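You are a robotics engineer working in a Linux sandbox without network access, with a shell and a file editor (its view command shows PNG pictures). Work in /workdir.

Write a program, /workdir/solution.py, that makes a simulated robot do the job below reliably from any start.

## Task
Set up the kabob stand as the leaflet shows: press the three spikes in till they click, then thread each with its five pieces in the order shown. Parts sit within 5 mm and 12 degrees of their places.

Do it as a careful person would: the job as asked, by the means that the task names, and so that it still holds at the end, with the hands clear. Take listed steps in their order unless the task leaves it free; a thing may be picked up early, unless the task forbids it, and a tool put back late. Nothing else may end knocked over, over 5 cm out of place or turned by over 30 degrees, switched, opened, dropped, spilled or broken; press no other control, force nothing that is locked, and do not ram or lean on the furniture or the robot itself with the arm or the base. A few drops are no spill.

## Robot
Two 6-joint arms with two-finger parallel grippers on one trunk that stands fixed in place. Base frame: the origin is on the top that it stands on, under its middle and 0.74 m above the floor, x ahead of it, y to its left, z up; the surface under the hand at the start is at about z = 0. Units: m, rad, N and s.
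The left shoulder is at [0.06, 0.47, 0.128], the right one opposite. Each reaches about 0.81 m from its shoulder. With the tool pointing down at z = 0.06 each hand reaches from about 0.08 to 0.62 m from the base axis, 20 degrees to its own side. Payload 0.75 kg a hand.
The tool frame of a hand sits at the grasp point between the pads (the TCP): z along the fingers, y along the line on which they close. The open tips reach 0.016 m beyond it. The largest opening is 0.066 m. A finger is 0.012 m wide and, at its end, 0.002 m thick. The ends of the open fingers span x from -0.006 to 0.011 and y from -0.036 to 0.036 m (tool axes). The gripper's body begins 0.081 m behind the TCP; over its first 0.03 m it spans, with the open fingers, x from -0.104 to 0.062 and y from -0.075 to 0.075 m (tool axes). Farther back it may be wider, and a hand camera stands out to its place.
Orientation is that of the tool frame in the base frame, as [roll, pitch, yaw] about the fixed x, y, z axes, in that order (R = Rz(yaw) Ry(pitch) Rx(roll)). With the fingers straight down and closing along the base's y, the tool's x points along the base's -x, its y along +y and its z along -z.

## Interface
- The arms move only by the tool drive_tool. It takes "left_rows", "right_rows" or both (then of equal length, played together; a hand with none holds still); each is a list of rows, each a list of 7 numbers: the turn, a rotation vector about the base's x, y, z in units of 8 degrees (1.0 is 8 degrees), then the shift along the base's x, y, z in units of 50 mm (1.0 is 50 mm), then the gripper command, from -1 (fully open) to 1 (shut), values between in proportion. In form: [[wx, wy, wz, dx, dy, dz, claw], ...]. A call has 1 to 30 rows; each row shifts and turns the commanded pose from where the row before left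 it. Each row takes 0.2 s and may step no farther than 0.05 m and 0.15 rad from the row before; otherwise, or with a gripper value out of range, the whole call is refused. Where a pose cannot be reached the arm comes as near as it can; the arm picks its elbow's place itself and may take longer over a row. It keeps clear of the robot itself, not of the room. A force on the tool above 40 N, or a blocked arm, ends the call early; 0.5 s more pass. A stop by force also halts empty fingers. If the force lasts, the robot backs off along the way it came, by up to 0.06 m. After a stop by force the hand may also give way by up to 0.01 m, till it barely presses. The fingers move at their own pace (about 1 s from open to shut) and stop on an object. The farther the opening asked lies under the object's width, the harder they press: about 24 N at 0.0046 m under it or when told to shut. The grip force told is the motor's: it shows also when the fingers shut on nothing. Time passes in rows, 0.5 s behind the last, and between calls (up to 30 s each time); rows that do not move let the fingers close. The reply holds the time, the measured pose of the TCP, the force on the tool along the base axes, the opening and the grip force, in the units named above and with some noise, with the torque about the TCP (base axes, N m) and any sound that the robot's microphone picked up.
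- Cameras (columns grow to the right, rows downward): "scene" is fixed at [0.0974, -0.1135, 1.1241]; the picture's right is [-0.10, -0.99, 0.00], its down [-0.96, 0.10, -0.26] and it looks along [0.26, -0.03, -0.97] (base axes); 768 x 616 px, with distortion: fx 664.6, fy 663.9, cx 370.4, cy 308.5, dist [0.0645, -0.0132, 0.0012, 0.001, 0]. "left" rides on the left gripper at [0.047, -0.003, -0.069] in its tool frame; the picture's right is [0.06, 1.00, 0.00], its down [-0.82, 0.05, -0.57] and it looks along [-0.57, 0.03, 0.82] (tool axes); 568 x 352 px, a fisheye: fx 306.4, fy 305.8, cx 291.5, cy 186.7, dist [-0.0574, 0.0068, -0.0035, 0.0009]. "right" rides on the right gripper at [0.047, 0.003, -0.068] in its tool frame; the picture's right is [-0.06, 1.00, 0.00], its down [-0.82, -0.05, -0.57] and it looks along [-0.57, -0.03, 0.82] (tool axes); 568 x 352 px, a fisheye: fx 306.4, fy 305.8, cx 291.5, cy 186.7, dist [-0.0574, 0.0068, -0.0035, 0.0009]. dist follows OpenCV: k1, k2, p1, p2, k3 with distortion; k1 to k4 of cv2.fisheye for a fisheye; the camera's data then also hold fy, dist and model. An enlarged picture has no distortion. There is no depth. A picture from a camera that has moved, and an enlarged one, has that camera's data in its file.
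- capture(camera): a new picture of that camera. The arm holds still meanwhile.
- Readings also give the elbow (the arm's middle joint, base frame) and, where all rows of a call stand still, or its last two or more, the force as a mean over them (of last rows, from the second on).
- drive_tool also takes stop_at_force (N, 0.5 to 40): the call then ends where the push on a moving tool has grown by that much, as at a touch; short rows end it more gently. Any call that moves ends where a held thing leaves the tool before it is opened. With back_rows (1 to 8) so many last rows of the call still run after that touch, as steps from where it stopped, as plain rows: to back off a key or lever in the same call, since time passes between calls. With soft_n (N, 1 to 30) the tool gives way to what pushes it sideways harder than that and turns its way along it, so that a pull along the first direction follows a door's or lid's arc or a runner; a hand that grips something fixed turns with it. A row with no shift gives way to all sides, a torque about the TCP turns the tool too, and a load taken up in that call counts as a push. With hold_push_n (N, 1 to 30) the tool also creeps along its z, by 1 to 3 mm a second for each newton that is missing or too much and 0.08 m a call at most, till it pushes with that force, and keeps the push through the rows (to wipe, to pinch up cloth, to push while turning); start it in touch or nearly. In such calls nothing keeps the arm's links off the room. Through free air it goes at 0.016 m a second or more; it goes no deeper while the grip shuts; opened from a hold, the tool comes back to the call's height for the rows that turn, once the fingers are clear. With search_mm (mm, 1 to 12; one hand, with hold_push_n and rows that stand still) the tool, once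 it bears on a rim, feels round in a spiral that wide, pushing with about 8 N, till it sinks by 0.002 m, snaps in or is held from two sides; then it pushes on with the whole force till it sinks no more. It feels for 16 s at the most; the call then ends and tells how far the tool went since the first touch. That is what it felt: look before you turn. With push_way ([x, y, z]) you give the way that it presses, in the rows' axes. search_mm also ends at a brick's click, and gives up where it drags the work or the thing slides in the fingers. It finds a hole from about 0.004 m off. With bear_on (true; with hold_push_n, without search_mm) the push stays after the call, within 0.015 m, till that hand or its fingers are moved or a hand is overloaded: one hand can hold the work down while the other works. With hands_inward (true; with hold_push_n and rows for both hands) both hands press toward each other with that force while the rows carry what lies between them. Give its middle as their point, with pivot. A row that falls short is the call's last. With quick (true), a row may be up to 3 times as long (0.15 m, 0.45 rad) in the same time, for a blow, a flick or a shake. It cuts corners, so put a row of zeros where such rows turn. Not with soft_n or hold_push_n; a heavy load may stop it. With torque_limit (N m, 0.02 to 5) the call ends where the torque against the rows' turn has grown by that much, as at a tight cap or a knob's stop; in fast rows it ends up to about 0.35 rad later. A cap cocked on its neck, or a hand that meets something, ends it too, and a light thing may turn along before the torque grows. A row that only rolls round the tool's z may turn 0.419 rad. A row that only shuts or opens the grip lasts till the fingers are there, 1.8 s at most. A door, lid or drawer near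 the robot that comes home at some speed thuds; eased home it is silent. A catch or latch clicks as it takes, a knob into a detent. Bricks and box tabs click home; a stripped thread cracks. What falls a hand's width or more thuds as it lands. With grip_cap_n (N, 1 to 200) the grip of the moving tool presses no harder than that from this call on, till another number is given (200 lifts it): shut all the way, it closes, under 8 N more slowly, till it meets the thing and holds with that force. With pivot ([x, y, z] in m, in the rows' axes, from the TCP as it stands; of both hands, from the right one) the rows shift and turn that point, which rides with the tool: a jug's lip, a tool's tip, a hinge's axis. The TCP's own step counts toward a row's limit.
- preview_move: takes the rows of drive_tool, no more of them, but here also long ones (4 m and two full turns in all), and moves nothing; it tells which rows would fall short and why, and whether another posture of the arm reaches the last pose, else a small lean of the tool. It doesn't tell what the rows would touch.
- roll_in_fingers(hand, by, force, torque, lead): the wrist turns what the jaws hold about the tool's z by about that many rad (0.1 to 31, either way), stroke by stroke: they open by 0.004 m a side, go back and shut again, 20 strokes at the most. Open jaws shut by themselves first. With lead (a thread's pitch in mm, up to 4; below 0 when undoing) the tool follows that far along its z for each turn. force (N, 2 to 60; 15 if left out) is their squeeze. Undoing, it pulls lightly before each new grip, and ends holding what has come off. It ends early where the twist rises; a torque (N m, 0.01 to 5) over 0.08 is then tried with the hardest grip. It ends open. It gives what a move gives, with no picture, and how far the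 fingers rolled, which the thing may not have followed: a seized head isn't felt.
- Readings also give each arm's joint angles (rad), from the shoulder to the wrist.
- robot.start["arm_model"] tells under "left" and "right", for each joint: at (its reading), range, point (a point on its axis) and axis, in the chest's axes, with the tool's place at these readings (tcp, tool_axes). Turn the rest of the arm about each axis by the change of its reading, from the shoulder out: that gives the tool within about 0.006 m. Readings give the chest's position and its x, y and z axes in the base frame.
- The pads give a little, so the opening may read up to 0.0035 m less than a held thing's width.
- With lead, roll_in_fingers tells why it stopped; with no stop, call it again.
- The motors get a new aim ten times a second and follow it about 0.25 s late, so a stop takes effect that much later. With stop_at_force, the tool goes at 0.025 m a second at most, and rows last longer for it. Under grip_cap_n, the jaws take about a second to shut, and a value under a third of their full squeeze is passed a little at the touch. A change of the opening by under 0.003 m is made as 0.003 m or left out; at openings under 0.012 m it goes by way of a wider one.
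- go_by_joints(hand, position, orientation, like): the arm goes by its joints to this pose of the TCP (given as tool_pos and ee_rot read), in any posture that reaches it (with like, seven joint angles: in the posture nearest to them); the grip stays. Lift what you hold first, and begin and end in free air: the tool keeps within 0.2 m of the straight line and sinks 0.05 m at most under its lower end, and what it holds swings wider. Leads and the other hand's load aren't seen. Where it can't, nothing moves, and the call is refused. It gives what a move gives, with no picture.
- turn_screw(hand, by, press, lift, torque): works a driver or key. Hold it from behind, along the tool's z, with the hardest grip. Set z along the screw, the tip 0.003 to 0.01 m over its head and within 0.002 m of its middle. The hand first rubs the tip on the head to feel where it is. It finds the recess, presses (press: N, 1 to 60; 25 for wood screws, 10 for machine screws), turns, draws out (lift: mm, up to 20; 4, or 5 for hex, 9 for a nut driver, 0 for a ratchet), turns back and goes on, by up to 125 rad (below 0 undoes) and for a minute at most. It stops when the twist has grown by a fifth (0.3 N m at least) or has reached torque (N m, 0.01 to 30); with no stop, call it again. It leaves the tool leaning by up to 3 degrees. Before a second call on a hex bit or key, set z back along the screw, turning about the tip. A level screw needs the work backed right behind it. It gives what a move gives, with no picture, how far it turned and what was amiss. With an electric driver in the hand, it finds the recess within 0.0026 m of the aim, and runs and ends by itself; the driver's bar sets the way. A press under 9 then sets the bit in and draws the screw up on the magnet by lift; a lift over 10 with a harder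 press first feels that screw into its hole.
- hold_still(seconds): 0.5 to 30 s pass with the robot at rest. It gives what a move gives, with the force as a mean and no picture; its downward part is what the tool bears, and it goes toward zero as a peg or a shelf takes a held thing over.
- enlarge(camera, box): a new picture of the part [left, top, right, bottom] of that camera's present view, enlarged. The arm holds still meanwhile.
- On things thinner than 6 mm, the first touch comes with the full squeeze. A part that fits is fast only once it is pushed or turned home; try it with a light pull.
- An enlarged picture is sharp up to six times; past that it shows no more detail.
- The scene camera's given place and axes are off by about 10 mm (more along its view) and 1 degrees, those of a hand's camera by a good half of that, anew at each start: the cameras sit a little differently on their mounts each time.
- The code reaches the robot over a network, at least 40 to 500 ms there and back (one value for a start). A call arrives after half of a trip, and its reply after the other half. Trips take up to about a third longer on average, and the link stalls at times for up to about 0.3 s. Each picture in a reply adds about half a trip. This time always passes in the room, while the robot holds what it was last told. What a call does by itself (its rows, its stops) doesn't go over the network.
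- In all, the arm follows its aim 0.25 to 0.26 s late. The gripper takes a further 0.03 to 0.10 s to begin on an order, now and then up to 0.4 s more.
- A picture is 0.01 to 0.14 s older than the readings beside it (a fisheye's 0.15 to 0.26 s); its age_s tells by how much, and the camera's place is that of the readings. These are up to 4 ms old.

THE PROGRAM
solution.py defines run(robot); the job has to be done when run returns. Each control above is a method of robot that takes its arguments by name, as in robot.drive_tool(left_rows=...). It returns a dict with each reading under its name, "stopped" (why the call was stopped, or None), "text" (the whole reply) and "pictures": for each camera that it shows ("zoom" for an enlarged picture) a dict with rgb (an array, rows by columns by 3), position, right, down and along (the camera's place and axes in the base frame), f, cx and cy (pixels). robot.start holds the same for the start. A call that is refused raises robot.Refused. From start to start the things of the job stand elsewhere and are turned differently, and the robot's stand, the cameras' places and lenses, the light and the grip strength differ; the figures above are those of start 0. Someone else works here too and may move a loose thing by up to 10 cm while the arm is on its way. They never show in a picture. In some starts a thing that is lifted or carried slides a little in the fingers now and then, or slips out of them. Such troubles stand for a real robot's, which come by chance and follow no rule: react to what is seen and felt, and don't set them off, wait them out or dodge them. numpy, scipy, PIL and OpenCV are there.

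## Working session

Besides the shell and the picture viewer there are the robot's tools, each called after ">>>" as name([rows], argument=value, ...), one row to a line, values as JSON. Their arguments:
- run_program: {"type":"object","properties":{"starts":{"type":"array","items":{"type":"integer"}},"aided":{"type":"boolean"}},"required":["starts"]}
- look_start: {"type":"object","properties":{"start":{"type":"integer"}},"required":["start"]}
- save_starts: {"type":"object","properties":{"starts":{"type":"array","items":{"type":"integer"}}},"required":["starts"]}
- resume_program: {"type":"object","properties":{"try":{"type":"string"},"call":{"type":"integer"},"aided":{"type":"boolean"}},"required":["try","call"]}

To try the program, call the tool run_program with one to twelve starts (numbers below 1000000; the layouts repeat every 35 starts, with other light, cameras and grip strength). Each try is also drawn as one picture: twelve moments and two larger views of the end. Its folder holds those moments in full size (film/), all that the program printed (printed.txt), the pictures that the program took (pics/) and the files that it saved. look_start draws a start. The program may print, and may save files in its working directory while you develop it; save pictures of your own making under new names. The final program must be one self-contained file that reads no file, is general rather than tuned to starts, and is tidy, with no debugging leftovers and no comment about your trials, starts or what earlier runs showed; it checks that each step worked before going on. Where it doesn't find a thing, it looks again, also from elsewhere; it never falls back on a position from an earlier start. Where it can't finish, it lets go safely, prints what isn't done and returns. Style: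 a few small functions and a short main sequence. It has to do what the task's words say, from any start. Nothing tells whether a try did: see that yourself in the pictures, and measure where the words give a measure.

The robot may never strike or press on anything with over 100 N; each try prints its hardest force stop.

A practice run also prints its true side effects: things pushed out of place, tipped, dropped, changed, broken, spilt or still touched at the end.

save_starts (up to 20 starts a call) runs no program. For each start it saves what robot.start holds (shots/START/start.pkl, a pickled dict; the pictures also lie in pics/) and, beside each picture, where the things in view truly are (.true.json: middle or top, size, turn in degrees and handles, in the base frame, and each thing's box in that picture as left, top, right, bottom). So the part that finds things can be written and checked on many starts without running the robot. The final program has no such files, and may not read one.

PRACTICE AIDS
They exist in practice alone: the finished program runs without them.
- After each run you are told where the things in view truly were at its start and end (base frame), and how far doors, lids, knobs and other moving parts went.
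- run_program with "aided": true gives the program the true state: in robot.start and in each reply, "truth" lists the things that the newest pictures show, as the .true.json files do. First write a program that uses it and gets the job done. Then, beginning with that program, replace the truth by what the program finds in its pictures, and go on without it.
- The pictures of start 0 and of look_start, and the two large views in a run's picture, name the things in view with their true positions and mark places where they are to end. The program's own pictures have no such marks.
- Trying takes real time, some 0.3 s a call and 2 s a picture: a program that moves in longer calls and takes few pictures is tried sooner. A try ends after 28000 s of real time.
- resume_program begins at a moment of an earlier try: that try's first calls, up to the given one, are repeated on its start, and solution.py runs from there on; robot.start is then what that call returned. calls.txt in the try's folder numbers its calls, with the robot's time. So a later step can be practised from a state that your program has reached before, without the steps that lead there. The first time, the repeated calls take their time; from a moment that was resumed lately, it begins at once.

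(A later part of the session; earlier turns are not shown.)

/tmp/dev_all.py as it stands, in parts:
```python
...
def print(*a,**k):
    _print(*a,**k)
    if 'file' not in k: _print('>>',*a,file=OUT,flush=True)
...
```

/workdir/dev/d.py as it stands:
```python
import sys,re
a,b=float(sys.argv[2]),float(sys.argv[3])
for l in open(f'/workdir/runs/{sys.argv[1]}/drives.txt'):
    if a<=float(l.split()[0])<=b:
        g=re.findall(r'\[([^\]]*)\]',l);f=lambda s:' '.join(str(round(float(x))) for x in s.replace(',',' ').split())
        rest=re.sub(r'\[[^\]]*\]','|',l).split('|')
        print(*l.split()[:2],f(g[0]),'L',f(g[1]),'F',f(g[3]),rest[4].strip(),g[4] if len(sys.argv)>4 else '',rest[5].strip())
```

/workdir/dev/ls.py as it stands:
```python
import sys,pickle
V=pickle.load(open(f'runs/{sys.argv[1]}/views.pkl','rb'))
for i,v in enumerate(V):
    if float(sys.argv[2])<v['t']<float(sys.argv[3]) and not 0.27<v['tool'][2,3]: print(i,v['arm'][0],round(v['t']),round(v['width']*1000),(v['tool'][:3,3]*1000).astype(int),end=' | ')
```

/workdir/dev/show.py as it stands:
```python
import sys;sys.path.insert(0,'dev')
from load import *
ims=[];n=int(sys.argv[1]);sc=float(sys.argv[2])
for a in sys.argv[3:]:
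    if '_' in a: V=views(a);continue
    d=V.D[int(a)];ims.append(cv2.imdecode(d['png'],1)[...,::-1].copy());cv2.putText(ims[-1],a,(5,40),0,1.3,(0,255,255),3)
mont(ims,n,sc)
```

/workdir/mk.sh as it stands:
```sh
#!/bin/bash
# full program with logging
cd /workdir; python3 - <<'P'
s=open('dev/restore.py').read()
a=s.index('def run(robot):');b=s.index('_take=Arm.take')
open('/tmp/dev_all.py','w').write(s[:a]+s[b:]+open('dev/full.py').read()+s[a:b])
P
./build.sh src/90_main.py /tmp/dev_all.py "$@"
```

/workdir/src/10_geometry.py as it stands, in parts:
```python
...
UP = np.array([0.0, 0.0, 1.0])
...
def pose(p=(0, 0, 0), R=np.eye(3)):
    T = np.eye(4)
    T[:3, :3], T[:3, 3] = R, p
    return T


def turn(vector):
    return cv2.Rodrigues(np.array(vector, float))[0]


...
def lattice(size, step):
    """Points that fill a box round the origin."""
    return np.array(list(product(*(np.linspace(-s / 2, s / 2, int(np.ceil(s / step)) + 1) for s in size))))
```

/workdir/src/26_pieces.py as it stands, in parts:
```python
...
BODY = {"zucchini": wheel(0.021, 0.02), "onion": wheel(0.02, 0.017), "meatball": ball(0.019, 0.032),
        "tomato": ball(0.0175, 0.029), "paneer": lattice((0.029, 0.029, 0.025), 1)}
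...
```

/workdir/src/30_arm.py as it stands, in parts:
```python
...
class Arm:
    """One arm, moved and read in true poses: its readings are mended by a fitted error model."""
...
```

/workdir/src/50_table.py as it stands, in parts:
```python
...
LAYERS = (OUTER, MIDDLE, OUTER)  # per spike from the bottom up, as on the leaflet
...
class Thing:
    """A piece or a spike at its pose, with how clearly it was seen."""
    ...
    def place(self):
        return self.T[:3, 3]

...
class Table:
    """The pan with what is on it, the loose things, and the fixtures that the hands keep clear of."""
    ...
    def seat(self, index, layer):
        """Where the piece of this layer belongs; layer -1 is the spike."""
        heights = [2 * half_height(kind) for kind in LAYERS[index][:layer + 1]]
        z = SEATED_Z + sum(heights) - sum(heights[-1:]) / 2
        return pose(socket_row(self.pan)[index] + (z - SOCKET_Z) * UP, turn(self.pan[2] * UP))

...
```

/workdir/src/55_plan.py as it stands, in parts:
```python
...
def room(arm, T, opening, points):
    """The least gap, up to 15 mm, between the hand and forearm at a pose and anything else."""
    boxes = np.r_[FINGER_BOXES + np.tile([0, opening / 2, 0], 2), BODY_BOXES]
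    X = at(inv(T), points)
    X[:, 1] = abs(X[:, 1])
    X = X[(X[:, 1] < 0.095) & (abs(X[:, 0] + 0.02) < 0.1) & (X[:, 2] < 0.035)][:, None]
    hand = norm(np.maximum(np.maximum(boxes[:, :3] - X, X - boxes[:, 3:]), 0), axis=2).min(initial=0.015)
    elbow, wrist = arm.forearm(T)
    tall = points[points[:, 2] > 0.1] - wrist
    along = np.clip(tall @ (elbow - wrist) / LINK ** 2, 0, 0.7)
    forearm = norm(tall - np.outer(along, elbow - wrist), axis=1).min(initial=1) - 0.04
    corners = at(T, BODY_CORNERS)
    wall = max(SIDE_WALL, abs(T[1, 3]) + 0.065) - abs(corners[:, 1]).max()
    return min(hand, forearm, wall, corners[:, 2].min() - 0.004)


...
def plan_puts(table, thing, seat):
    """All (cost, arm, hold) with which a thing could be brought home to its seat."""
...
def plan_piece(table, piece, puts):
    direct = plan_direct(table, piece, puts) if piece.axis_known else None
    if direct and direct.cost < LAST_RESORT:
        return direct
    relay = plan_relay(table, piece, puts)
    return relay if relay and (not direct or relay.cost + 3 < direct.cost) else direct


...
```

```bash
cd /workdir && python3 dev/ls.py 032_start1116 230 480; cat src/25_spike.py; sed -n 110,200p src/20_view.py
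```

```text
48 r 237 66 [ 282 -139  240] | 49 r 251 24 [437 103  79] | 50 r 261 5 [443 105 127] | 51 r 277 5 [ 363 -228   82] | 52 l 310 66 [253 368 241] | 53 l 325 24 [435 250  85] | 54 l 334 5 [434 251 125] | 55 l 351 5 [ 328 -145   86] | 56 l 403 5 [ 324 -152   84] | 57 l 460 5 [ 339 -139   94] | 

def round_edges(view, T, profile, count):
    """Points on the two flanks of a turned part with this (z, radius) profile, and their normals."""
    side = unit(np.cross(UP, at(inv(T), view.T[:3, 3])))
    z = np.linspace(profile[0][0], profile[-1][0], count)
    radius = np.interp(z, *np.transpose(profile))
    points, normals = [], []
    for way in (side, -side):
        flank = np.outer(z, UP) + np.outer(radius, way)
        q = view.pixels(at(T, flank))
        normal = unit(np.gradient(q, axis=0)) @ [[0, -1], [1, 0]]
        points.append(flank)
        normals.append(normal * np.sign((normal * (view.pixels(at(T, flank + 0.001 * way)) - q)).sum()))
    return np.concatenate(points), np.concatenate(normals)


def tip_edges(view, T, start=SPIKE_LENGTH - 0.045):
    """A spike's frame lies on top of its collar."""
    shaft = [(start, SHAFT_R), (SPIKE_LENGTH - 0.012, SHAFT_R)]
    point = [(SPIKE_LENGTH - 0.009, 0.75 * SHAFT_R), (SPIKE_LENGTH - 0.002, 0.2 * SHAFT_R)]
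    return [(view, view.hue, 0.12, *round_edges(view, T, *part)) for part in ((shaft, 30), (point, 6))]


def spike_edges(view, T):
    collars = circle(COLLAR_R), np.r_[circle(COLLAR_R), circle(COLLAR_R, -0.003)]
    return [(view, view.hue, 0.12, *outline(view, T, collar, 40)) for collar in collars] + tip_edges(view, T, 0.008)


def fit_spike(view, T, search):
    starts = [moved(T, view.T[:3, :3] @ shift) for shift in lattice((2 * search, 2 * search, 0), 0.005)]
    return max((fit(lambda T: spike_edges(view, T), start, [0.005] * 3 + [0.04] * 3, (0.003, 0.002, 0.001))
                for start in starts), key=lambda found: found[1])


def fit_tip(views, T):
    """How far a standing spike's tip lies from where it was expected, and the agreement."""
    found, agreement = max((fit(lambda T: sum((tip_edges(view, T) for view in views), []), moved(T, shift),
                                [0.005, 0.005, 0.003] + [0.002] * 3, (0.003, 0.002, 0.001))
                            for shift in lattice((0.02, 0.02, 0), 0.004)), key=lambda found: found[1])
    return at(found, SPIKE_LENGTH * UP) - at(T, SPIKE_LENGTH * UP), agreement


    before, best, after = (fall[np.arange(len(k)), k + d] for d in (-1, 0, 1))
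    between = np.clip((after - before) / np.maximum(2 * (2 * best - before - after), 1e-6), -1, 1)
    return t[k] + between * (t[1] - t[0]), np.clip(best / max(contrast, 3 * grain), 0, 1)


def fit(edges_at, start, spread, reaches):
    """Refine a pose until its edges lie on those in the pictures; also gives the share that do.

    edges_at(T) lists (view, image, contrast, model points, normals); spread is the prior's width."""
    x = np.zeros(6)
    for reach in reaches:
        found, seen, clear = [], [], []
        for view, image, contrast, points, normals in edges_at(nudged(start, x)):
            world = at(nudged(start, x), points)
            q, scale = view.pixels(world), view.scale(world.mean(0))
            offset, clarity = steps(image, contrast, q, normals, max(reach * scale, 3), 0.0025 * scale)
            seen += list(view.shows(world))
            clear += list(clarity)
            found.append((view, points, normals, q + normals * offset[:, None], scale))
        weight = np.multiply(seen, clear)

        def misses(y):
            T = nudged(start, y)
            return np.concatenate([((v.pixels(at(T, p)) - q) * n).sum(1) / s for v, p, n, q, s in found])

        for width in (reach, reach / 2, reach / 4, reach / 4):
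            miss = misses(x)
            slope = np.array([misses(x + d) - miss for d in np.eye(6) * 1e-4]).T / 1e-4
            w = weight / (1 + (miss / width) ** 2) ** 2 / 0.001 ** 2
            prior = 1 / np.square(spread)
            x -= np.linalg.solve(slope.T * w @ slope + np.diag(prior), slope.T @ (w * miss) + prior * x)
    return nudged(start, x), np.mean(weight * (abs(misses(x)) < 0.0008)) / max(np.mean(seen), 0.6)


def grid(middle, half, cell):
    steps_ = np.arange(-half, half, cell)
    return middle + np.stack(np.meshgrid(steps_, steps_, [0.0], indexing="ij"), -1)[:, :, 0]


def ring_mean(image, inner, outer, cell):
    n = int(outer / cell) + 1
    d = np.hypot(*np.mgrid[-n:n + 1, -n:n + 1]) * cell
    kernel = np.float32((d >= inner) & (d < outer))
    return cv2.filter2D(image, -1, kernel / kernel.sum())


def socket_score(hue, cell):
    redness = np.clip(hue[..., 0] - hue[..., 1] + 0.74, -0.7, 0.1)
    return ring_mean(redness, 0.006, 0.010, cell) - ring_mean(redness, 0.012, 0.017, cell) \
        - 2 * np.maximum(ring_mean(redness, 0.013, 0.028, cell), -0.15) - 0.3


def collar_score(hue, cell):
    rack = np.exp(-(((hue[..., :2] - [-0.13, -0.04]) / [0.08, 0.13]) ** 2).sum(-1) / 2) * (hue[..., 2] > -0.5)
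    grey = np.clip(hue[..., 1] / 0.2, 0, 1) * (abs(hue[..., 0] + hue[..., 1]) < 0.2)
    return np.minimum(ring_mean(np.float32(grey), 0.005, 0.012, cell), ring_mean(np.float32(rack), 0.015, 0.024, cell))


def find_row(views, middle, half, score_of, gap, slack):
    """Three round things in a row across the table, right to left, and how clearly they show."""
    cell = 0.002
    points = grid(middle, half, cell)
    seen = [view.shows(points) for view in views]
    scores = [score_of(sample(view.hue, view.pixels(points)), cell) for view in views]
    score = np.sum(np.multiply(seen, scores), 0) / np.maximum(np.sum(seen, 0), 1)
    n = int(slack / cell)
    loose = cv2.dilate(score, np.ones((2 * n + 1, 2 * n + 1)))
    best = (-9, None)
    for angle in np.radians(np.arange(45, 136, 3)):
        d = np.round(level(angle)[:2] * gap / cell).astype(int)
        three = np.array([loose, np.roll(loose, d, (0, 1)), np.roll(loose, -d, (0, 1))])
        total = (three.min(0) + three.mean(0)) / 2
        k = np.array(np.unravel_index(total.argmax(), total.shape))
        best = max(best, (total.max(), [k - d, k, k + d]), key=lambda b: b[0])
    row = []
    for i, j in best[1]:
        near = (abs(np.indices(score.shape) - np.array([i, j])[:, None, None]) <= n + 1).all(0)
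        row.append(points[np.unravel_index(np.where(near, score, -9).argmax(), score.shape)])
    return np.array(row), best[0]


def fit_socket(view, starts, image):
    """The middle of a socket's top, and the agreement."""
    rim = np.r_[circle(SOCKET_R), circle(SOCKET_R, -0.001)]
    T, agreement = max((fit(lambda T: [(view, image, 0.1, *outline(view, T, rim, 40))], pose(start),
                            [0.01] * 3 + [0.03] * 3, (0.004, 0.002, 0.001)) for start in starts), key=lambda found: found[1])
    return T[:3, 3], agreement
```

```bash
cd /workdir && python3 dev/show.py 3 0.75 032_start1116 52 53 54 55 56 57
```

```text
(no output)
```

View /tmp/m.png

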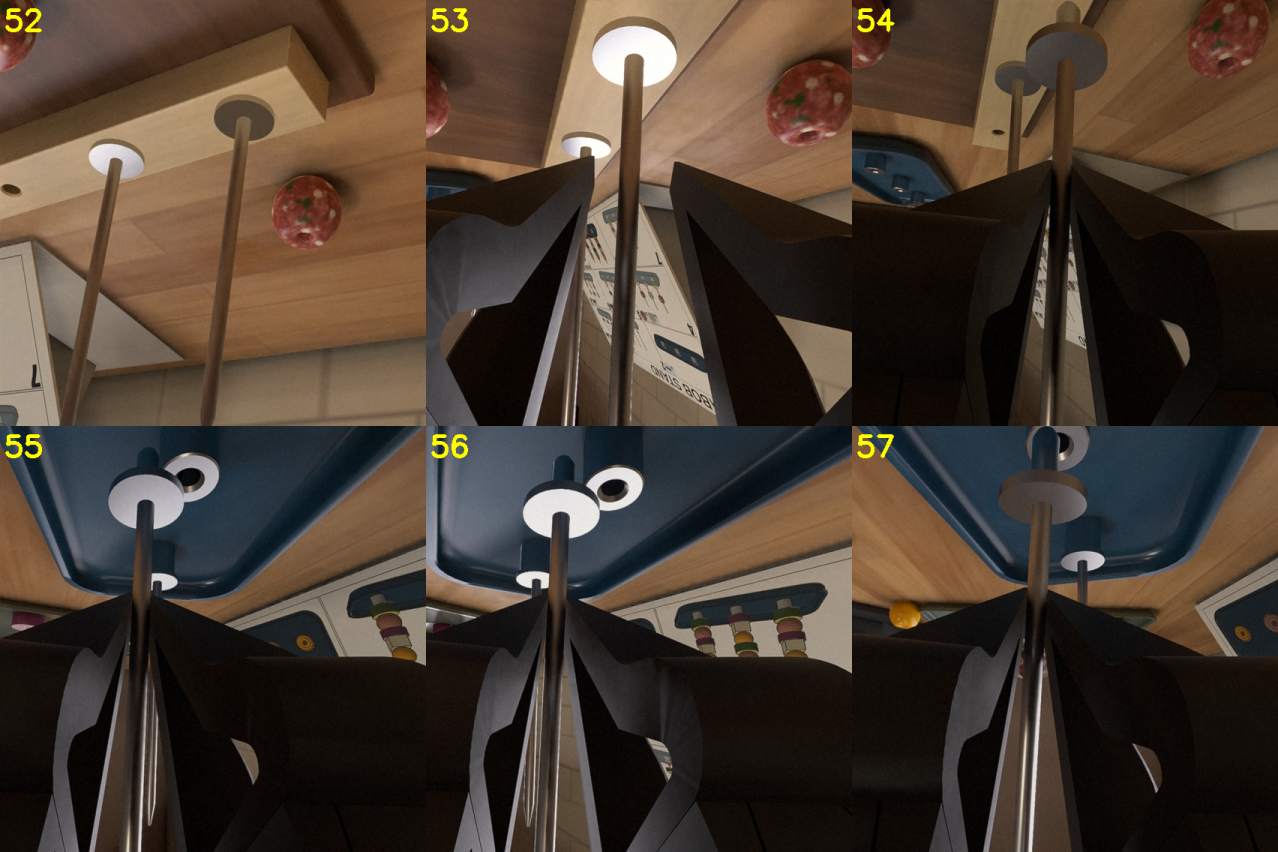

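```bash
cd /workdir && python3 dev/ls.py 032_start1111 290 720; python3 dev/d.py 032_start1116 460 500 | cut -c1-150
```

```text
51 r 299 5 [ 379 -269   80] | 52 r 329 66 [ 294 -148  249] | 53 r 343 24 [485 117  95] | 54 r 356 5 [485 124 134] | 55 r 371 5 [ 376 -184   92] | 56 r 386 5 [ 378 -184   90] | 57 r 401 5 [ 375 -179   91] | 58 r 417 5 [ 377 -177   93] | 59 r 437 5 [ 375 -186   93] | 76 l 591 66 [300 311 244] | 77 l 605 24 [482 196  88] | 78 l 615 5 [483 196 129] | 79 l 631 5 [ 376 -175   82] | 80 l 688 66 [328 259 250] | 81 l 694 66 [363 355 241] | 82 l 701 66 [242 193 251] | 460.4 l 345 -142 96 L 0 F 0 0 1 0.0048 29.8  
463.6 l 333 -152 81 L 0 F -4 7 -1 0.0048 29.2  
464.4 l 333 -153 84 L 0 F -4 6 -1 0.0048 30.1  
465.3 l 335 -153 85 L 0 F -2 3 -1 0.0048 30.2  
466.2 l 335 -153 80 L 0 F 1 -3 0 0.0048 30.5  
467.3 l 335 -153 79 L 0 F -1 0 0 0.0048 30.4  
468.2 l 335 -153 78 L 0 F 0 -1 2 0.0048 29.9  
469.1 l 335 -152 72 L 0 F -1 1 2 0.0048 29.6  
469.9 l 335 -154 71 L 0 F 0 0 5 0.0048 29.9  
470.8 l 334 -154 70 L 0 F -1 2 8 0.0048 30.2  
472.1 l 334 -154 70 L 0 F 0 -2 6 0.0048 30.2  
473.4 l 333 -153 70 L 0 F -1 0 3 0.0048 30.3  
491.3 l 333 -154 61 L 0 F 0 -1 8 0.0048 29.6  the left tool went since the first touch:
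492.4 l 333 -154 61 L 0 F -2 -2 11 0.0048 30.1  
493.4 l 333 -155 61 L 0 F -2 -1 12 0.0048 29.8  
494.5 l 333 -155 61 L 0 F -3 3 13 0.0044 29.8  
495.6 l 333 -156 59 L 0 F -4 3 13 0.0044 30.2  
496.7 l 332 -156 58 L 0 F -3 2 14 0.0044 30.3  
497.8 l 333 -156 56 L 0 F -3 2 15 0.0044 30.0  
498.9 l 333 -156 51 L 0 F -2 1 15 0.0044 29.8  
499.9 l 333 -156 49 L 0 F 0 -4 14 0.0044 30.4  
```

```bash
cd /workdir && python3 dev/show.py 3 0.7 032_start1111 55 56 57 59 79 80; grep -o "the left tool went since.*" runs/032_start1116/calls.txt | head -5 | cut -c1-250; python3 dev/d.py 032_start1116 499 520 | cut -c1-150
```

```text
499.9 l 333 -156 49 L 0 F 0 -4 14 0.0044 30.4  
501.0 l 333 -156 46 L 0 F -1 1 18 0.0048 30.8  
502.1 l 333 -157 46 L 0 F -4 2 18 0.0048 29.8  
503.2 l 333 -158 45 L 0 F -5 2 19 0.0048 30.3  
504.3 l 333 -158 45 L 0 F -6 4 20 0.0048 30.3  
505.4 l 333 -158 45 L 0 F -2 1 22 0.0048 30.2  
506.5 l 333 -158 45 L 0 F -4 6 23 0.0048 30.4  
507.6 l 333 -158 45 L 0 F -3 1 25 0.0048 30.5  
508.7 l 333 -159 45 L 0 F -2 0 26 0.0048 29.7  
509.8 l 332 -160 44 L 0 F -6 5 27 0.0048 30.0  
510.9 l 332 -162 43 L 0 F 1 -7 25 0.0044 30.1  
512.2 l 327 -164 36 L 0 F 2 -3 0 0.0022 29.8  stopped in row 2 (left hand): the force on the tool passed its limit at 40 N (the readings are from afte
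513.3 l 326 -164 37 L 0 F 2 -3 1 0.0244 0.4  stops so far: 1, the hardest at 40 N
514.3 l 328 -167 50 L 0 F -2 4 -1 0.0244 0.0  stops so far: 1, the hardest at 40 N
515.4 l 326 -165 62 L 0 F 2 -1 -2 0.0244 0.1  stops so far: 1, the hardest at 40 N
516.6 l 325 -167 112 L 0 F 1 -1 -3 0.0244 0.1  stops so far: 1, the hardest at 40 N
517.9 l 328 -167 166 L 0 F 0 0 -2 0.0244 0.0  stops so far: 1, the hardest at 40 N
519.2 l 324 -164 235 L 0 F -3 3 0 0.0244 0.1  left hand out of reach, approached as far as the arm can: row 3 (row 3: the arm is stretched; short by 0
```

View /tmp/m.png

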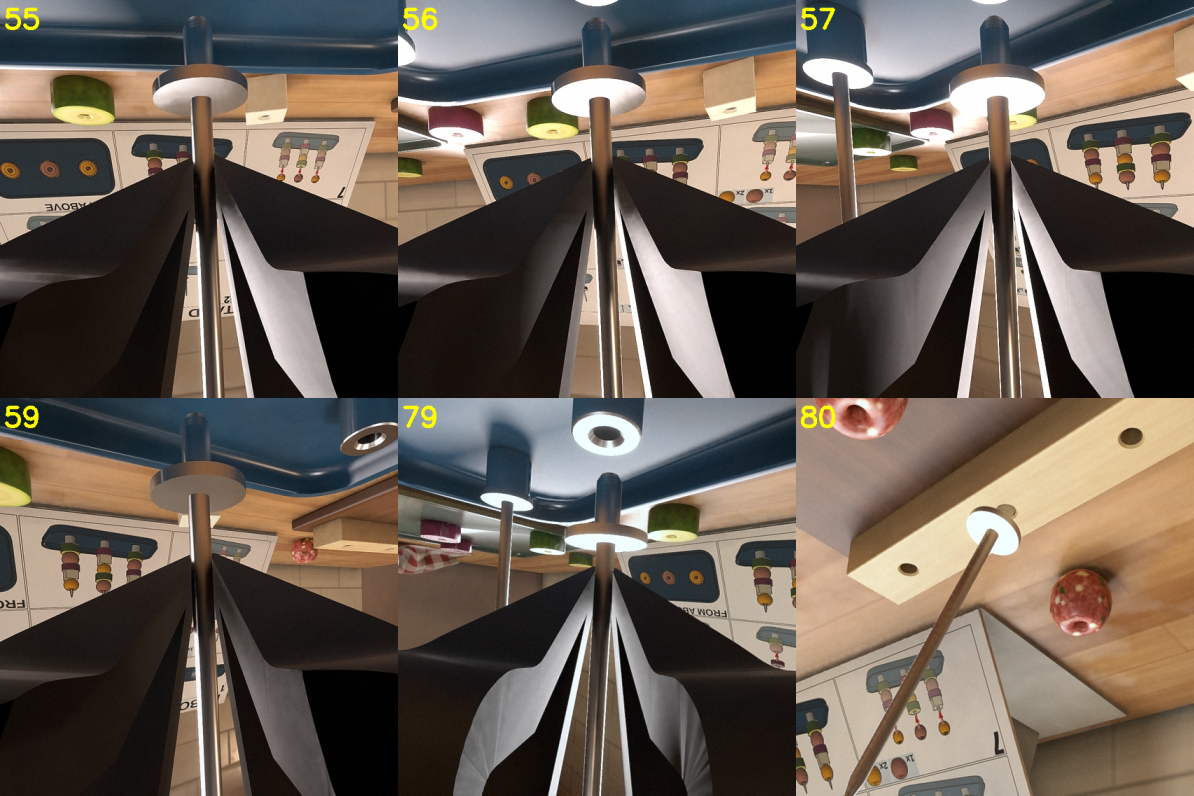

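```bash
cd /workdir && cat src/10_geometry.py; tail -32 runs/032_start1124/log.txt | cut -c1-140; cat dev/far1.py | head -40
```

```text
from collections import namedtuple
from copy import copy
from itertools import islice, product

import cv2
import numpy as np
from numpy.linalg import inv, norm
from scipy.optimize import least_squares
from scipy.spatial.transform import Rotation

UP = np.array([0.0, 0.0, 1.0])
SOCKET_Z, SOCKET_R, SOCKET_GAP = 0.026, 0.0109, 0.08
PAN_SIZE, SEATED_Z = (0.26, 0.13, 0.022), 0.029
COLLAR_R, SHAFT_R, SPIKE_LENGTH, RACK_GAP, RACK_Z = 0.013, 0.003, 0.148, 0.07, 0.036
OPEN, FINGER_END, HAND_LENGTH = 0.066, 0.016, 0.2
LEAFLET_SIZE, LEAFLET_LEAN = (0.43, 0.31), 0.49
LINK, REACH, TRAVEL_X, TRAVEL_Z = 0.303, 0.595, 0.55, 0.245


class Trouble(Exception):
    """A step did not work."""


# ---------------------------------------------------------------- geometry

def unit(v):
    return v / np.maximum(norm(v, axis=-1, keepdims=True), 1e-9)


def wrap(angle, period=2 * np.pi):
    return (angle + period / 2) % period - period / 2


def bearing(v):
    return np.arctan2(v[1], v[0])


def level(angle):
    return np.array([np.cos(angle), np.sin(angle), 0.0])


def pose(p=(0, 0, 0), R=np.eye(3)):
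    T = np.eye(4)
    T[:3, :3], T[:3, 3] = R, p
    return T


def turn(vector):
    return cv2.Rodrigues(np.array(vector, float))[0]


def turn_between(A, B):
    """Rotation vector that takes the axes of pose A to those of pose B."""
    return Rotation.from_matrix(B[:3, :3] @ A[:3, :3].T).as_rotvec()


def hinge(point, vector):
    return pose(point - turn(vector) @ point, turn(vector))


def at(T, points):
    return np.asarray(points) @ T[:3, :3].T + T[:3, 3]


def nudged(T, x):
    return pose(T[:3, 3] + x[:3], turn(x[3:]) @ T[:3, :3])


def moved(T, shift):
    return pose(shift) @ T


def attitude(heading, tilt, roll=0.0):
    """Tool axes with the fingers leaning from straight down toward the heading."""
    return Rotation.from_euler("ZYX", [heading, -tilt, roll]).as_matrix() @ np.diag([-1.0, 1, -1])


def angles_of(T):
    return Rotation.from_matrix(T[:3, :3] @ np.diag([-1.0, 1, -1])).as_euler("ZYX") * [1, -1, 1]


def circle(radius, z=0.0, count=48):
    a = np.arange(count) * 2 * np.pi / count
    return np.c_[radius * np.cos(a), radius * np.sin(a), np.full(count, z)]


def lattice(size, step):
    """Points that fill a box round the origin."""
    return np.array(list(product(*(np.linspace(-s / 2, s / 2, int(np.ceil(s / step)) + 1) for s in size))))


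>> the fingers met something beside the tomato
  inspect right tomato 1 [ 0.213 -0.454  0.014] [-0.05 -0.    1.  ] 1.0 1.79
PIECE 2 1 tomato right [10. -0.  0.] relay 1065.9
  pregrasp [0.7 1.7 4.4] 1.0
  grip [-0.1 -0.3 -1. ] 0.0327 5.2
  in hand [-0.6 -0.1  0.8] [-0. -0. -0.] 1.0 0.0327
  inspect right tomato 1 [ 0.092 -0.239  0.01 ] [-0.04 -0.07  1.  ] 1.0 1.56
PIECE 2 1 tomato right [150.  30.   0.] direct 1113.0
  pregrasp [-1.4 -2.3  2.3] 1.0
  grip [-0.3 -0.3 -0.8] 0.0308 5.0
  in hand [-0.5  2.7  0.1] [ 0. -0. -0.] 1.0 0.0308
  in hand [-0.7 -2.2  2.7] [-2.   6.9  1.1] 0.75 0.0308
  in hand [-1.9 -0.7  0.9] [ 0.  -4.6 -0. ] 0.83 0.0308
  tip [-0.2  0.7  2.3] 1.0
  thread right [ 3. 32. -3.] drop 0.002
  in hand [ 1.1  0.4 -1.7] [ 0.  -6.9 -0. ] 0.9 0.0308
  seated [ 0.  -1.1  1.8] [0.  0.1 0. ] 0.86
  inspect right onion 1 [ 0.144 -0.592 -0.   ] [-0.02  0.03  1.  ] 1.0 1
>> no onion is seen that can be taken; looking again
  inspect right onion 1 [ 0.144 -0.591 -0.   ] [-0.02  0.02  1.  ] 1.0 1
>> no onion is seen that can be taken; looking again
  inspect right onion 1 [ 0.143 -0.591 -0.001] [-0.02  0.03  1.  ] 1.0 1
>> no onion is seen that can be taken; looking again
  inspect right onion 1 [ 0.144 -0.591 -0.   ] [-0.01  0.02  1.  ] 1.0 1
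>> no onion is seen that can be taken; looking again
  inspect right onion 1 [ 0.144 -0.591 -0.   ] [-0.01  0.03  1.  ] 1.0 1
>> no onion is seen that can be taken; looking again
  inspect right onion 1 [ 0.144 -0.591 -0.   ] [-0.02  0.02  1.  ] 1.0 1
>> stopped: no onion is seen that can be taken
>> not done at the right socket: paneer, tomato
>> not done at the middle socket: zucchini, meatball
>> not done at the left socket: onion, paneer, tomato
import sys;sys.path.insert(0,'dev')
from load import *
from solution import *
import types,time
np.set_printoptions(suppress=True,precision=3,linewidth=200)
def table_of(r):
    log=pickle.load(open(f'runs/{r}/log.pkl','rb'));robot=types.SimpleNamespace(start=log['start'])
    arms=Arm(robot,'left'),Arm(robot,'right');table=Table(arms,log['pan'])
    table.stacks,table.spots,table.fixtures=log['stacks'],log['spots'],log['fixtures']
    table.pieces=[Thing(*p) for p in log['pieces']];table.spikes=[Thing('spike',T) for T in log['spikes']]
    return table
if __name__=='__main__':
    t=table_of('027_start21');print(t.pan,t.stacks,[(p.kind,p.place) for p in t.pieces],len(t.spots))
    t.pieces=[];t.stacks=[['spike','zucchini','meatball'],['spike','onion','paneer'],['spike','zucchini','meatball']]
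    puts=plan_puts(t,Thing('onion',pose()),t.seat(0,2));print([(p[1].name,round(p[0],1)) for p in puts])
    for x in (.6,.64,.68,.71,.74):
        s=''
        for y in (-.45,-.35,-.25,-.2,-.13,-.05):
            p=Thing('onion',pose([x,y,.0085]));t.pieces=[p];pl=plan_piece(t,p,puts)
            s+=f' {"-" if not pl else pl.arm.name[0]+"DR"[not pl.direct]+str(int(np.degrees(angles_of(pl.tool)[1])))}({norm(p.place[:2]-[.06,-.47]):.2f})'
        print(x,s)
```

```bash
cd /workdir && ls dev shots | tr '\n' ' '; echo; grep -l "plan_piece" dev/*.py; sed -n 1,60p dev/load.py
```

```text
dev: a.png b.png ball1.py ball2.py base.py brief.py bright.py camfit.py camfit2.py cat.py col2.py colors.py creep.py crops.py d.py dr.py ed.py eval1.py eval2.py eval3.py eval4.py eval5.py eval6.py eval7.py exp1.py exp2.py exp3.py exp4.py exp5.py exp6.py exp7.py exp8.py far1.py far2.py full.py grain1.py grain2.py held1.py held2.py held3.py held4.py held5.py holds.py ident.py ident2.py insp1.py last.py leaf.py liftdrift.py load.py ls.py m0.png m1.png m2.png mont.py ortho.py plan1.py restore.py show.py sock1.py sock2.py sock3.py sp1.py t.py t2.py tilted.py tips.py truths.py undef.py v1.py  shots: 0 1 10 11 12 13 14 15 16 17 18 19 2 20 21 22 23 24 25 26 27 28 29 3 30 31 32 33 34 4 5 6 7 8 9 
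dev/far1.py
dev/far2.py
dev/insp1.py
import json,glob,cv2,numpy as np,sys
sys.path.insert(0,'/workdir')
def pic(f):
    j=json.load(open(f[:-4]+'.json')); 
    j['rgb']=cv2.imread(f)[...,::-1].copy()
    return j
import pickle
class views:
    def __init__(self,run): self.D=pickle.load(open(f'/workdir/runs/{run}/views.pkl','rb'))
    def __len__(self): return len(self.D)
    def __getitem__(self,i):
        import solution as S
        d=self.D[i];T=d['T'];rgb=cv2.imdecode(d['png'],1);wood=d.get('wood',S.USUAL_WOOD)
        v=S.View(dict(rgb=rgb,f=d['f'],cx=d['cx'],cy=d['cy'],position=T[:3,3],right=T[:3,0],down=T[:3,1],along=T[:3,2]),wood)
        for side in (1,-1): v.hide(S.at(d['tool'],(S.FINGER+[0,d['width']/2,0])*[1,side,1]))
        v.tool,v.width,v.arm,v.t=d['tool'],d['width'],d['arm'],d['t'];v.extra=d
        return v
def draw(v,pts=(),name='/tmp/a.png',col=(0,255,0),im=None):
    if im is None: im=np.uint8(v.rgb)[...,::-1].copy()
    for p in v.pixels(np.reshape(pts,(-1,3))):
        if abs(p).max()<3000: cv2.circle(im,tuple(np.int32(np.round(p*8))),9,col,-1,cv2.LINE_AA,3)
    if name: cv2.imwrite(name,im)
    return im
def mont(ims,n=3,sc=.7,name='/tmp/m.png'):
    ims=[cv2.resize(i,None,fx=sc,fy=sc,interpolation=cv2.INTER_AREA if sc<1 else cv2.INTER_CUBIC) for i in ims]
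    H=max(i.shape[0] for i in ims);W=max(i.shape[1] for i in ims);R=(len(ims)+n-1)//n
    M=np.zeros((R*H,n*W,3),np.uint8)
    for k,i in enumerate(ims): M[k//n*H:k//n*H+i.shape[0],k%n*W:k%n*W+i.shape[1]]=i
    cv2.imwrite(name,M)
```

```bash
cd /workdir && cat dev/truths.py | head -20; cat dev/far2.py; ls shots/4 shots/4/pics; python3 - <<'EOF'
import json,glob,numpy as np
for s in range(35):
    T={}
    for f in glob.glob(f'shots/{s}/pics/*.true.json'):
        j=json.load(open(f))
        if s==0 and 'scene' in f: print(str(j)[:500])
EOF
```

```text
import json,pickle,numpy as np
for i in range(35):
    d=pickle.load(open(f'shots/{i}/start.pkl','rb'))
    T={}
    for c in ['scene','left','right']:
        for t in json.load(open(f'shots/{i}/pics/000_{c}.true.json'))['things']:
            T[(t['name'],tuple(t['centre']))]=t
    pan=[t for t in T.values() if 'pan' in t['name'] and 'paneer' not in t['name']]
    s=d['pictures']['scene']
    print(i,len(T),[ (p['centre'],p['yaw']) for p in pan],'cam',s['position'],s['f'],s['rgb'].shape,'L',d['left_tool_pos'],'R',d['right_tool_pos'],[t['name'][:5]+str(t['tilt']) for t in T.values() if t['tilt']],set(t['name'] for t in T.values())-{'iron drip pan','zucchini wheel','beef meatball','red onion wheel','paneer cube','yellow tomato'}, d['pictures']['left']['f'],d['pictures']['left']['rgb'].shape,d['arm_model']['left']['point'][0],d['chest position'])
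from far1 import *
t=table_of('027_start21');t.stacks=[['spike','zucchini','meatball','onion','paneer'],['spike','onion','paneer','tomato','zucchini'],['spike','zucchini','meatball','onion']]
puts=plan_puts(t,Thing('paneer',pose()),t.seat(2,3));print([(p[1].name,round(p[0],1)) for p in puts])
for place in ([.43,.09],[.435,.10],[.36,.1],[.44,.14],[.44,.2],[.40,.183],[.36,.22]):
  s=''
  for yaw in (0,.4,.8,1.2):
    p=Thing('paneer',pose([*place,.017],turn(UP*yaw)));t.pieces=[p];pl=plan_piece(t,p,puts)
    s+=f' {"-" if not pl else pl.arm.name[0]+"DR"[not pl.direct]+str(int(np.degrees(angles_of(pl.tool)[1])))+"/%.1f"%pl.cost}'
  print(place,s)
shots/4:
pics
start.pkl

shots/4/pics:
000_left.json
000_left.png
000_left.true.json
000_right.json
000_right.png
000_right.true.json
000_scene.json
000_scene.png
000_scene.true.json
{'time_s': 0.0, 'things': [{'name': 'iron drip pan', 'centre': [0.347, -0.149, 0.013], 'size': [0.26, 0.13, 0.026], 'yaw': -97.0, 'tilt': 0, 'foot_top_z': [0.0, 0.026], 'box': [306, 291, 464, 371]}, {'name': 'zucchini wheel', 'centre': [0.488, -0.413, 0.014], 'size': [0.042, 0.042, 0.02], 'yaw': -97.0, 'tilt': 0, 'foot_top_z': [0.004, 0.024], 'box': [514, 224, 541, 250]}, {'name': 'beef meatball', 'centre': [0.32, 0.169, 0.028], 'size': [0.038, 0.038, 0.032], 'yaw': -10.0, 'tilt': 0, 'foot_top_z
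```

```bash
cd /workdir && cat > dev/ext.py <<'EOF'
import json,numpy as np
def truths(i):
    T={}
    for c in ['scene','left','right']:
        for t in json.load(open(f'/workdir/shots/{i}/pics/000_{c}.true.json'))['things']:
            T[(t['name'],tuple(t['centre']))]=t
    return list(T.values())
if __name__=='__main__':
  for i in range(35):
    P=np.array([t['centre'] for t in truths(i) if 'drip' not in t['name']])
    d=[np.hypot(P[:,0]-.06,P[:,1]-s*.47).min() for s in (-1,1)]
    print(i,len(P),'y',P[:,1].min(),P[:,1].max(),'x',P[:,0].min(),P[:,0].max(),'sh',np.round(d,3),'| ',end='' if i%2==0 else '\n')
EOF
python3 dev/ext.py; python3 - <<'EOF'
import cv2,numpy as np
ims=[cv2.resize(cv2.imread(f'/workdir/shots/{i}/pics/000_scene.png'),(256,205),interpolation=cv2.INTER_AREA) for i in range(35)]
for i,m in enumerate(ims): cv2.putText(m,str(i),(3,18),0,.6,(0,255,255),2)
cv2.imwrite('/tmp/m.png',np.vstack([np.hstack(ims[k*7:k*7+7]) for k in range(5)]))
EOF
```

```text
0 15 y -0.567 0.292 x 0.14 0.583 sh [0.144 0.358] | 1 15 y -0.595 0.338 x 0.2 0.655 sh [0.277 0.314] | 
2 15 y -0.56 0.291 x 0.261 0.69 sh [0.227 0.289] | 3 15 y -0.525 0.358 x 0.144 0.636 sh [0.158 0.279] | 
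4 15 y -0.658 0.299 x 0.097 0.54 sh [0.146 0.238] | 5 15 y -0.54 0.338 x 0.129 0.608 sh [0.226 0.149] | 
6 15 y -0.652 0.299 x 0.16 0.613 sh [0.178 0.201] | 7 15 y -0.316 0.552 x 0.13 0.671 sh [0.34  0.275] | 
8 15 y -0.637 0.286 x 0.096 0.506 sh [0.236 0.246] | 9 15 y -0.548 0.374 x 0.148 0.597 sh [0.203 0.356] | 
10 15 y -0.618 0.283 x 0.191 0.592 sh [0.198 0.283] | 11 15 y -0.607 0.365 x 0.165 0.584 sh [0.211 0.302] | 
12 15 y -0.632 0.309 x 0.106 0.604 sh [0.157 0.247] | 13 15 y -0.571 0.333 x 0.125 0.562 sh [0.172 0.288] | 
14 15 y -0.579 0.335 x 0.109 0.506 sh [0.164 0.305] | 15 15 y -0.544 0.312 x 0.127 0.619 sh [0.268 0.197] | 
16 15 y -0.539 0.309 x 0.153 0.573 sh [0.235 0.202] | 17 15 y -0.626 0.286 x 0.184 0.64 sh [0.202 0.282] | 
18 15 y -0.343 0.38 x 0.105 0.548 sh [0.135 0.295] | 19 15 y -0.465 0.359 x 0.172 0.649 sh [0.203 0.274] | 
20 15 y -0.637 0.308 x 0.127 0.628 sh [0.182 0.3  ] | 21 15 y -0.305 0.666 x 0.134 0.671 sh [0.244 0.234] | 
22 15 y -0.609 0.332 x 0.144 0.503 sh [0.18  0.288] | 23 15 y -0.606 0.292 x 0.196 0.618 sh [0.17  0.292] | 
24 15 y -0.481 0.354 x 0.177 0.608 sh [0.242 0.386] | 25 15 y -0.235 0.554 x 0.125 0.689 sh [0.32  0.265] | 
26 15 y -0.651 0.155 x 0.125 0.606 sh [0.176 0.35 ] | 27 15 y -0.528 0.41 x 0.147 0.604 sh [0.156 0.295] | 
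28 15 y -0.286 0.647 x 0.134 0.563 sh [0.251 0.212] | 29 15 y -0.648 0.308 x 0.161 0.707 sh [0.187 0.345] | 
30 15 y -0.536 0.253 x 0.141 0.574 sh [0.191 0.255] | 31 15 y -0.594 0.298 x 0.167 0.54 sh [0.143 0.203] | 
32 15 y -0.571 0.396 x 0.163 0.632 sh [0.176 0.164] | 33 15 y -0.42 0.55 x 0.194 0.613 sh [0.245 0.244] | 
34 15 y -0.654 0.287 x 0.212 0.587 sh [0.217 0.321] | 
```

View /tmp/m.png

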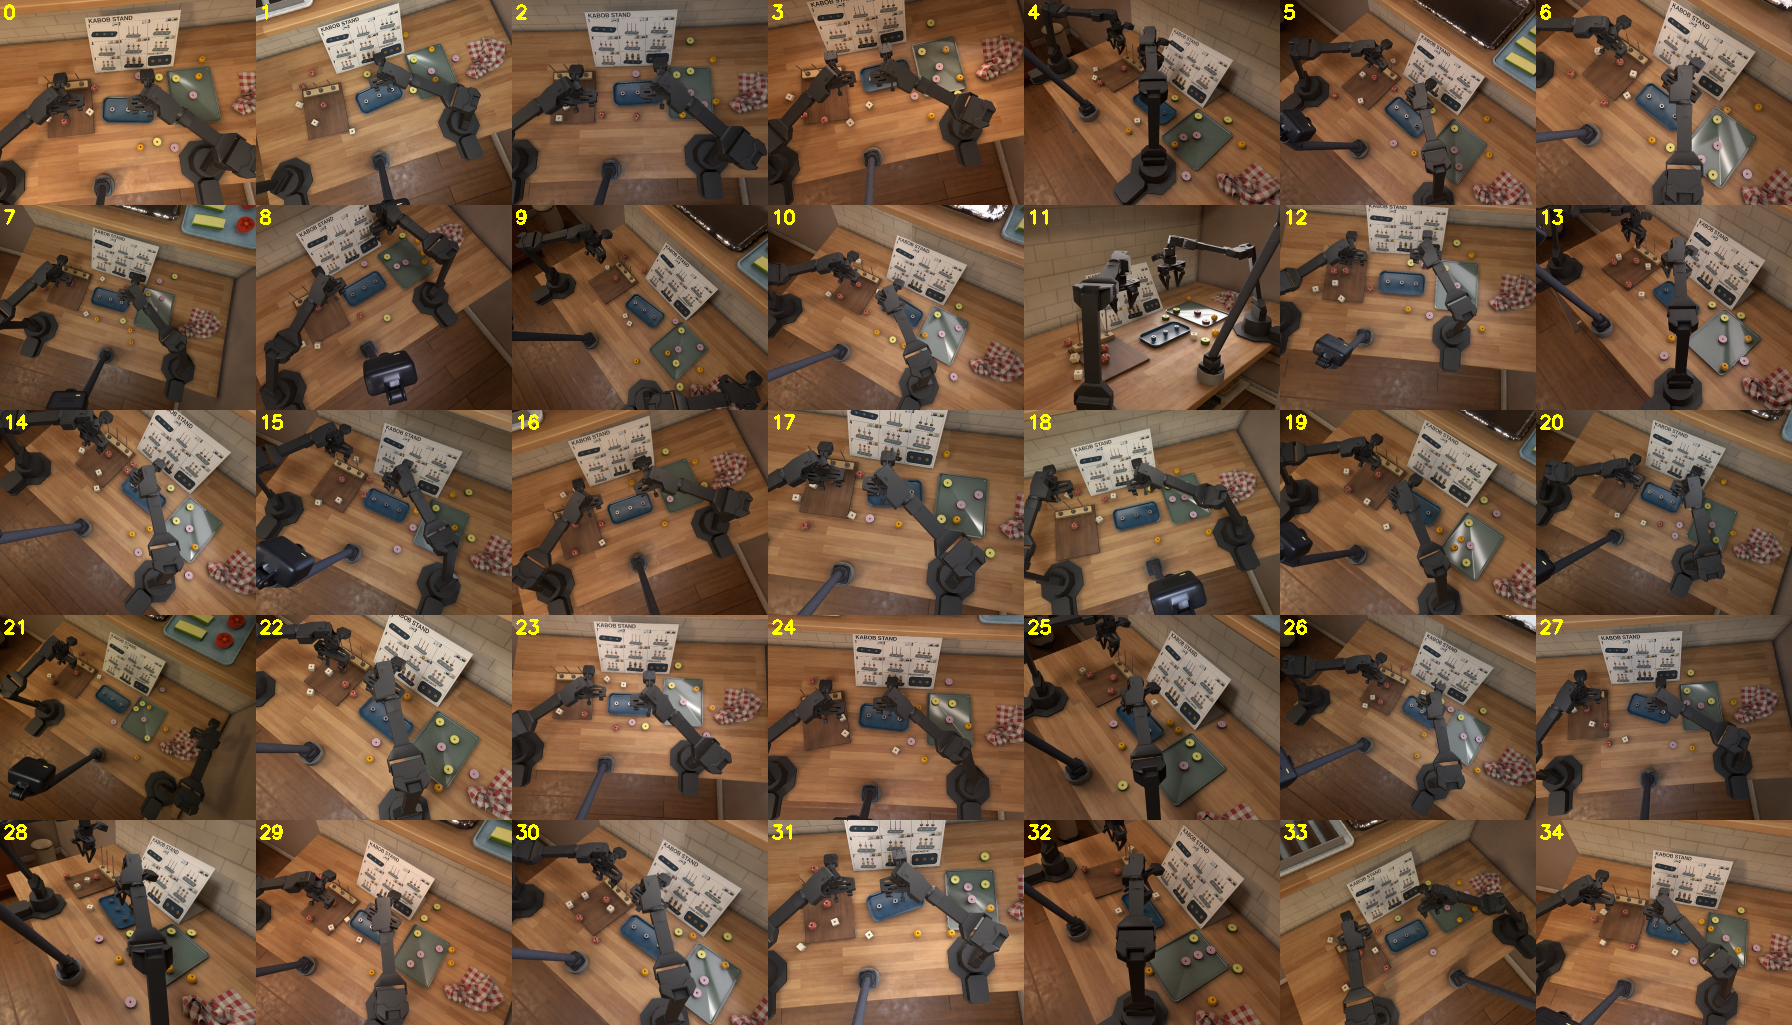

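```bash
cd /workdir && sed -i 's/abs(T\[1, 3\]) + 0.065) - abs/abs(T[1, 3]) + 0.12) - abs/' src/55_plan.py && ./mk.sh && cat > dev/sweep.py <<'EOF'
from far1 import *
from ext import truths
import sys
def layout(i):
    start=pickle.load(open(f'shots/{i}/start.pkl','rb'));robot=types.SimpleNamespace(start=start)
    arms=Arm(robot,'left'),Arm(robot,'right');T=truths(i)
    pan=[t for t in T if 'drip' in t['name']][0]
    t=Table(arms,np.array([*pan['centre'][:2],np.radians(pan['yaw'])+np.pi]))
    for p in T:
        k=[k for k in BODY if k in p['name']]
        if k: t.pieces.append(Thing(k[0],pose(p['centre'],turn(UP*np.radians(p['yaw'])))))
    t.spots=lattice((0.3,0.48,0),0.03)+[0.27,0,0]
    t.spots=t.spots[(t.spots[:,0]<0.25)]
    return t
for i in map(int,sys.argv[1:]):
    t=layout(i);out=[]
    for layer,index in product(range(5),range(3)):
        t.stacks=[['spike',*LAYERS[k][:layer+(k<index)]] for k in range(3)]
        kind=LAYERS[index][layer]
        puts=plan_puts(t,Thing(kind,pose()),t.seat(index,layer))
        rank=sum(kind not in s for s in t.stacks[:index])
        c=sorted([p for p in t.pieces if p.kind==kind],key=lambda p:p.place[1])
        for k in sorted(range(len(c)),key=lambda k:abs(k-rank)):
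            pl=plan_piece(t,c[k],puts)
            if not pl or pl.cost>5: out.append(f'{kind}{c[k].place[:2]}:{pl and ("DR"[not pl.direct],round(pl.cost,1))}')
            if pl: break
        t.pieces.remove(c[k])
    print(i,*out,flush=True)
EOF
(python3 dev/sweep.py $(seq 0 17) > /tmp/s1.txt 2>&1 &); time python3 dev/sweep.py $(seq 18 34) > /tmp/s2.txt 2>&1; sleep 30; cat /tmp/s1.txt /tmp/s2.txt
```

```text
0
1
2
3
4
5
6
7
8
9
10
11
12
13
14
15
16
17
18
19
20
21
22
23
24
25
26
27
28
29
30
31
32
33
34
real	3m22.995s
user	3m16.749s
sys	0m0.333s
```

```bash
cd /workdir && cat mk.sh; cat dev/held4.py | head -40; cat dev/full.py | head -60; cat dev/restore.py
```

```text
#!/bin/bash
# full program with logging
cd /workdir; python3 - <<'P'
s=open('dev/restore.py').read()
a=s.index('def run(robot):');b=s.index('_take=Arm.take')
open('/tmp/dev_all.py','w').write(s[:a]+s[b:]+open('dev/full.py').read()+s[a:b])
P
./build.sh src/90_main.py /tmp/dev_all.py "$@"
import sys;sys.path.insert(0,'dev')
from load import *
from solution import *
from multiprocessing import Pool
D=pickle.load(open('/tmp/holds.pkl','rb'))
class A: pass
def mk(d):
    T=d['T']
    v=View(dict(rgb=cv2.imdecode(d['png'],1),f=d['f'],cx=d['cx'],cy=d['cy'],position=T[:3,3],right=T[:3,0],down=T[:3,1],along=T[:3,2]),d['wood'])
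    a=A();a.tool=d['tool'];a.opening=0;return a,v
def job(d):
    run,kind,lean,idx,ds=d;H=H0=inv(hold_of(kind,lean));s=f'{run[9:]} {kind[:3]} {idx[0]}:';lo=1
    for k,x in enumerate(ds[:4]):
        arm,v=mk(x);P,a=refit(arm,v,kind,arm.tool@H);P=inv(arm.tool)@P;e=(P-H)[:3,3]*1000;w=np.degrees(turn_between(H,P))
        s+=f' |{e[0]:.0f},{e[1]:.0f},{e[2]:.0f} {w[0]:.0f}/{w[1]:.0f}° {a*100:.0f}';H=P;lo=min(lo,a)
    return s if lo<.85 else ''
if __name__=='__main__':
    for s in Pool(2).map(job,sorted(D,key=lambda d:d[1])):
        if s: print(re.sub(r'-0\b','0',s))
_run=run
import traceback,sys,time
_explore=explore
TABLE=[None]
def explore(robot,arms):
    TABLE[0]=_explore(robot,arms);return TABLE[0]
OUT=open('log.txt','w')
def dbg(*a): print(*a,file=OUT,flush=True)
_print=print
def print(*a,**k):
    _print(*a,**k)
    if 'file' not in k: _print('>>',*a,file=OUT,flush=True)
def main(robot):
    np.set_printoptions(suppress=True,linewidth=200,precision=4)
    try: _run(robot)
    finally:
        if TABLE[0]: save(TABLE[0])
import re

VIEWS=[];TRUTH=[None];TAG=[""]
_enl=Arm.enlarge
def _enlarge(self,box):
    v=_enl(self,box)
    VIEWS.append(dict(arm=self.name,T=v.T,tool=self.tool,width=self.width,f=v.f,cx=v.middle[0],cy=v.middle[1],png=cv2.imencode('.png',np.uint8(v.rgb))[1],t=self.reply['t'],wood=np.median(self.woods[-5:],0),truth=TRUTH[0],tag=TAG[0]))
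    v.index=len(VIEWS)-1
    return v
Arm.enlarge=_enlarge
_sih=see_in_hand
def see_in_hand(arm,kind,*a,**k):
    TAG[0]=(kind,arm.held)
    try: return _sih(arm,kind,*a,**k)
    finally: TAG[0]=''
def dump(): pickle.dump(VIEWS,open('views.pkl','wb'))
def restore(robot, folder):
    np.set_printoptions(suppress=True,linewidth=200,precision=4)
    log=pickle.load(open(f'/workdir/runs/{folder}/log.pkl','rb'))
    robot.start=log['start']
    arms=Arm(robot,'left'),Arm(robot,'right')
    r=robot.hold_still(seconds=.5)
    for a in arms:
        a.errors=log.get(a.name,a.errors);a.woods=log.get('woods',{}).get(a.name,a.woods);a.offset=log.get('offsets',{}).get(a.name,a.offset);a.take(r)
    return arms,log
def st(a,tag=''):
    r=a.reply
    dbg(tag,a.tool[:3,3].round(4),np.degrees(angles_of(a.tool)).round(1),'F',r[a.name+'_wrist_force'],'w',a.width,r[a.name+'_grip_force'],r['stopped'] or '',*[l for l in r['text'].split('\n') if not l.startswith(('left_','right_','t:','chest','left joints','right joints'))])
def run(robot):
    try: main(robot)
    finally: dump()
_take=Arm.take
LOG=open('drives.txt','w')
def _take2(self,reply):
    _take(self,reply)
    if hasattr(self,'mount'):
        print(round(reply['t'],1),self.name[0],(self.told[:3,3]*1000).round(1),'lead','[0] [0]',self.force,self.width,reply[self.name+'_grip_force'],reply[self.name+'_joint angles'],reply['stopped'] or '',*[l for l in reply['text'].split('\n') if not re.match('left_|right_|t:|chest|left joints|right joints|stopped',l)],file=LOG,flush=True)
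Arm.take=_take2
def save(table,name='table.pkl'):
    for t in table.pieces+table.spikes: t.view=None
    pickle.dump(dict(start=table.arms[0].robot.start,left=table.arms[0].errors,right=table.arms[1].errors,pan=table.pan,stacks=table.stacks,pieces=[(p.kind,p.T) for p in table.pieces],spikes=[p.T for p in table.spikes],spots=table.spots,woods={a.name:a.woods for a in table.arms},fixtures=table.fixtures,leaflet=table.leaflet,offsets={a.name:a.offset for a in table.arms}),open('log.pkl','wb'))
def restore_table(robot,folder):
    arms,log=restore(robot,folder);table=Table(arms,log['pan'])
    table.stacks,table.spots,table.fixtures=log['stacks'],log['spots'],log['fixtures']
    table.leaflet=log.get('leaflet',np.array([[2.,0,0],[2,.1,0],[2,0,.1]]))
    table.pieces=[Thing(*p) for p in log['pieces']];table.spikes=[Thing('spike',T) for T in log['spikes']]
    return table
```

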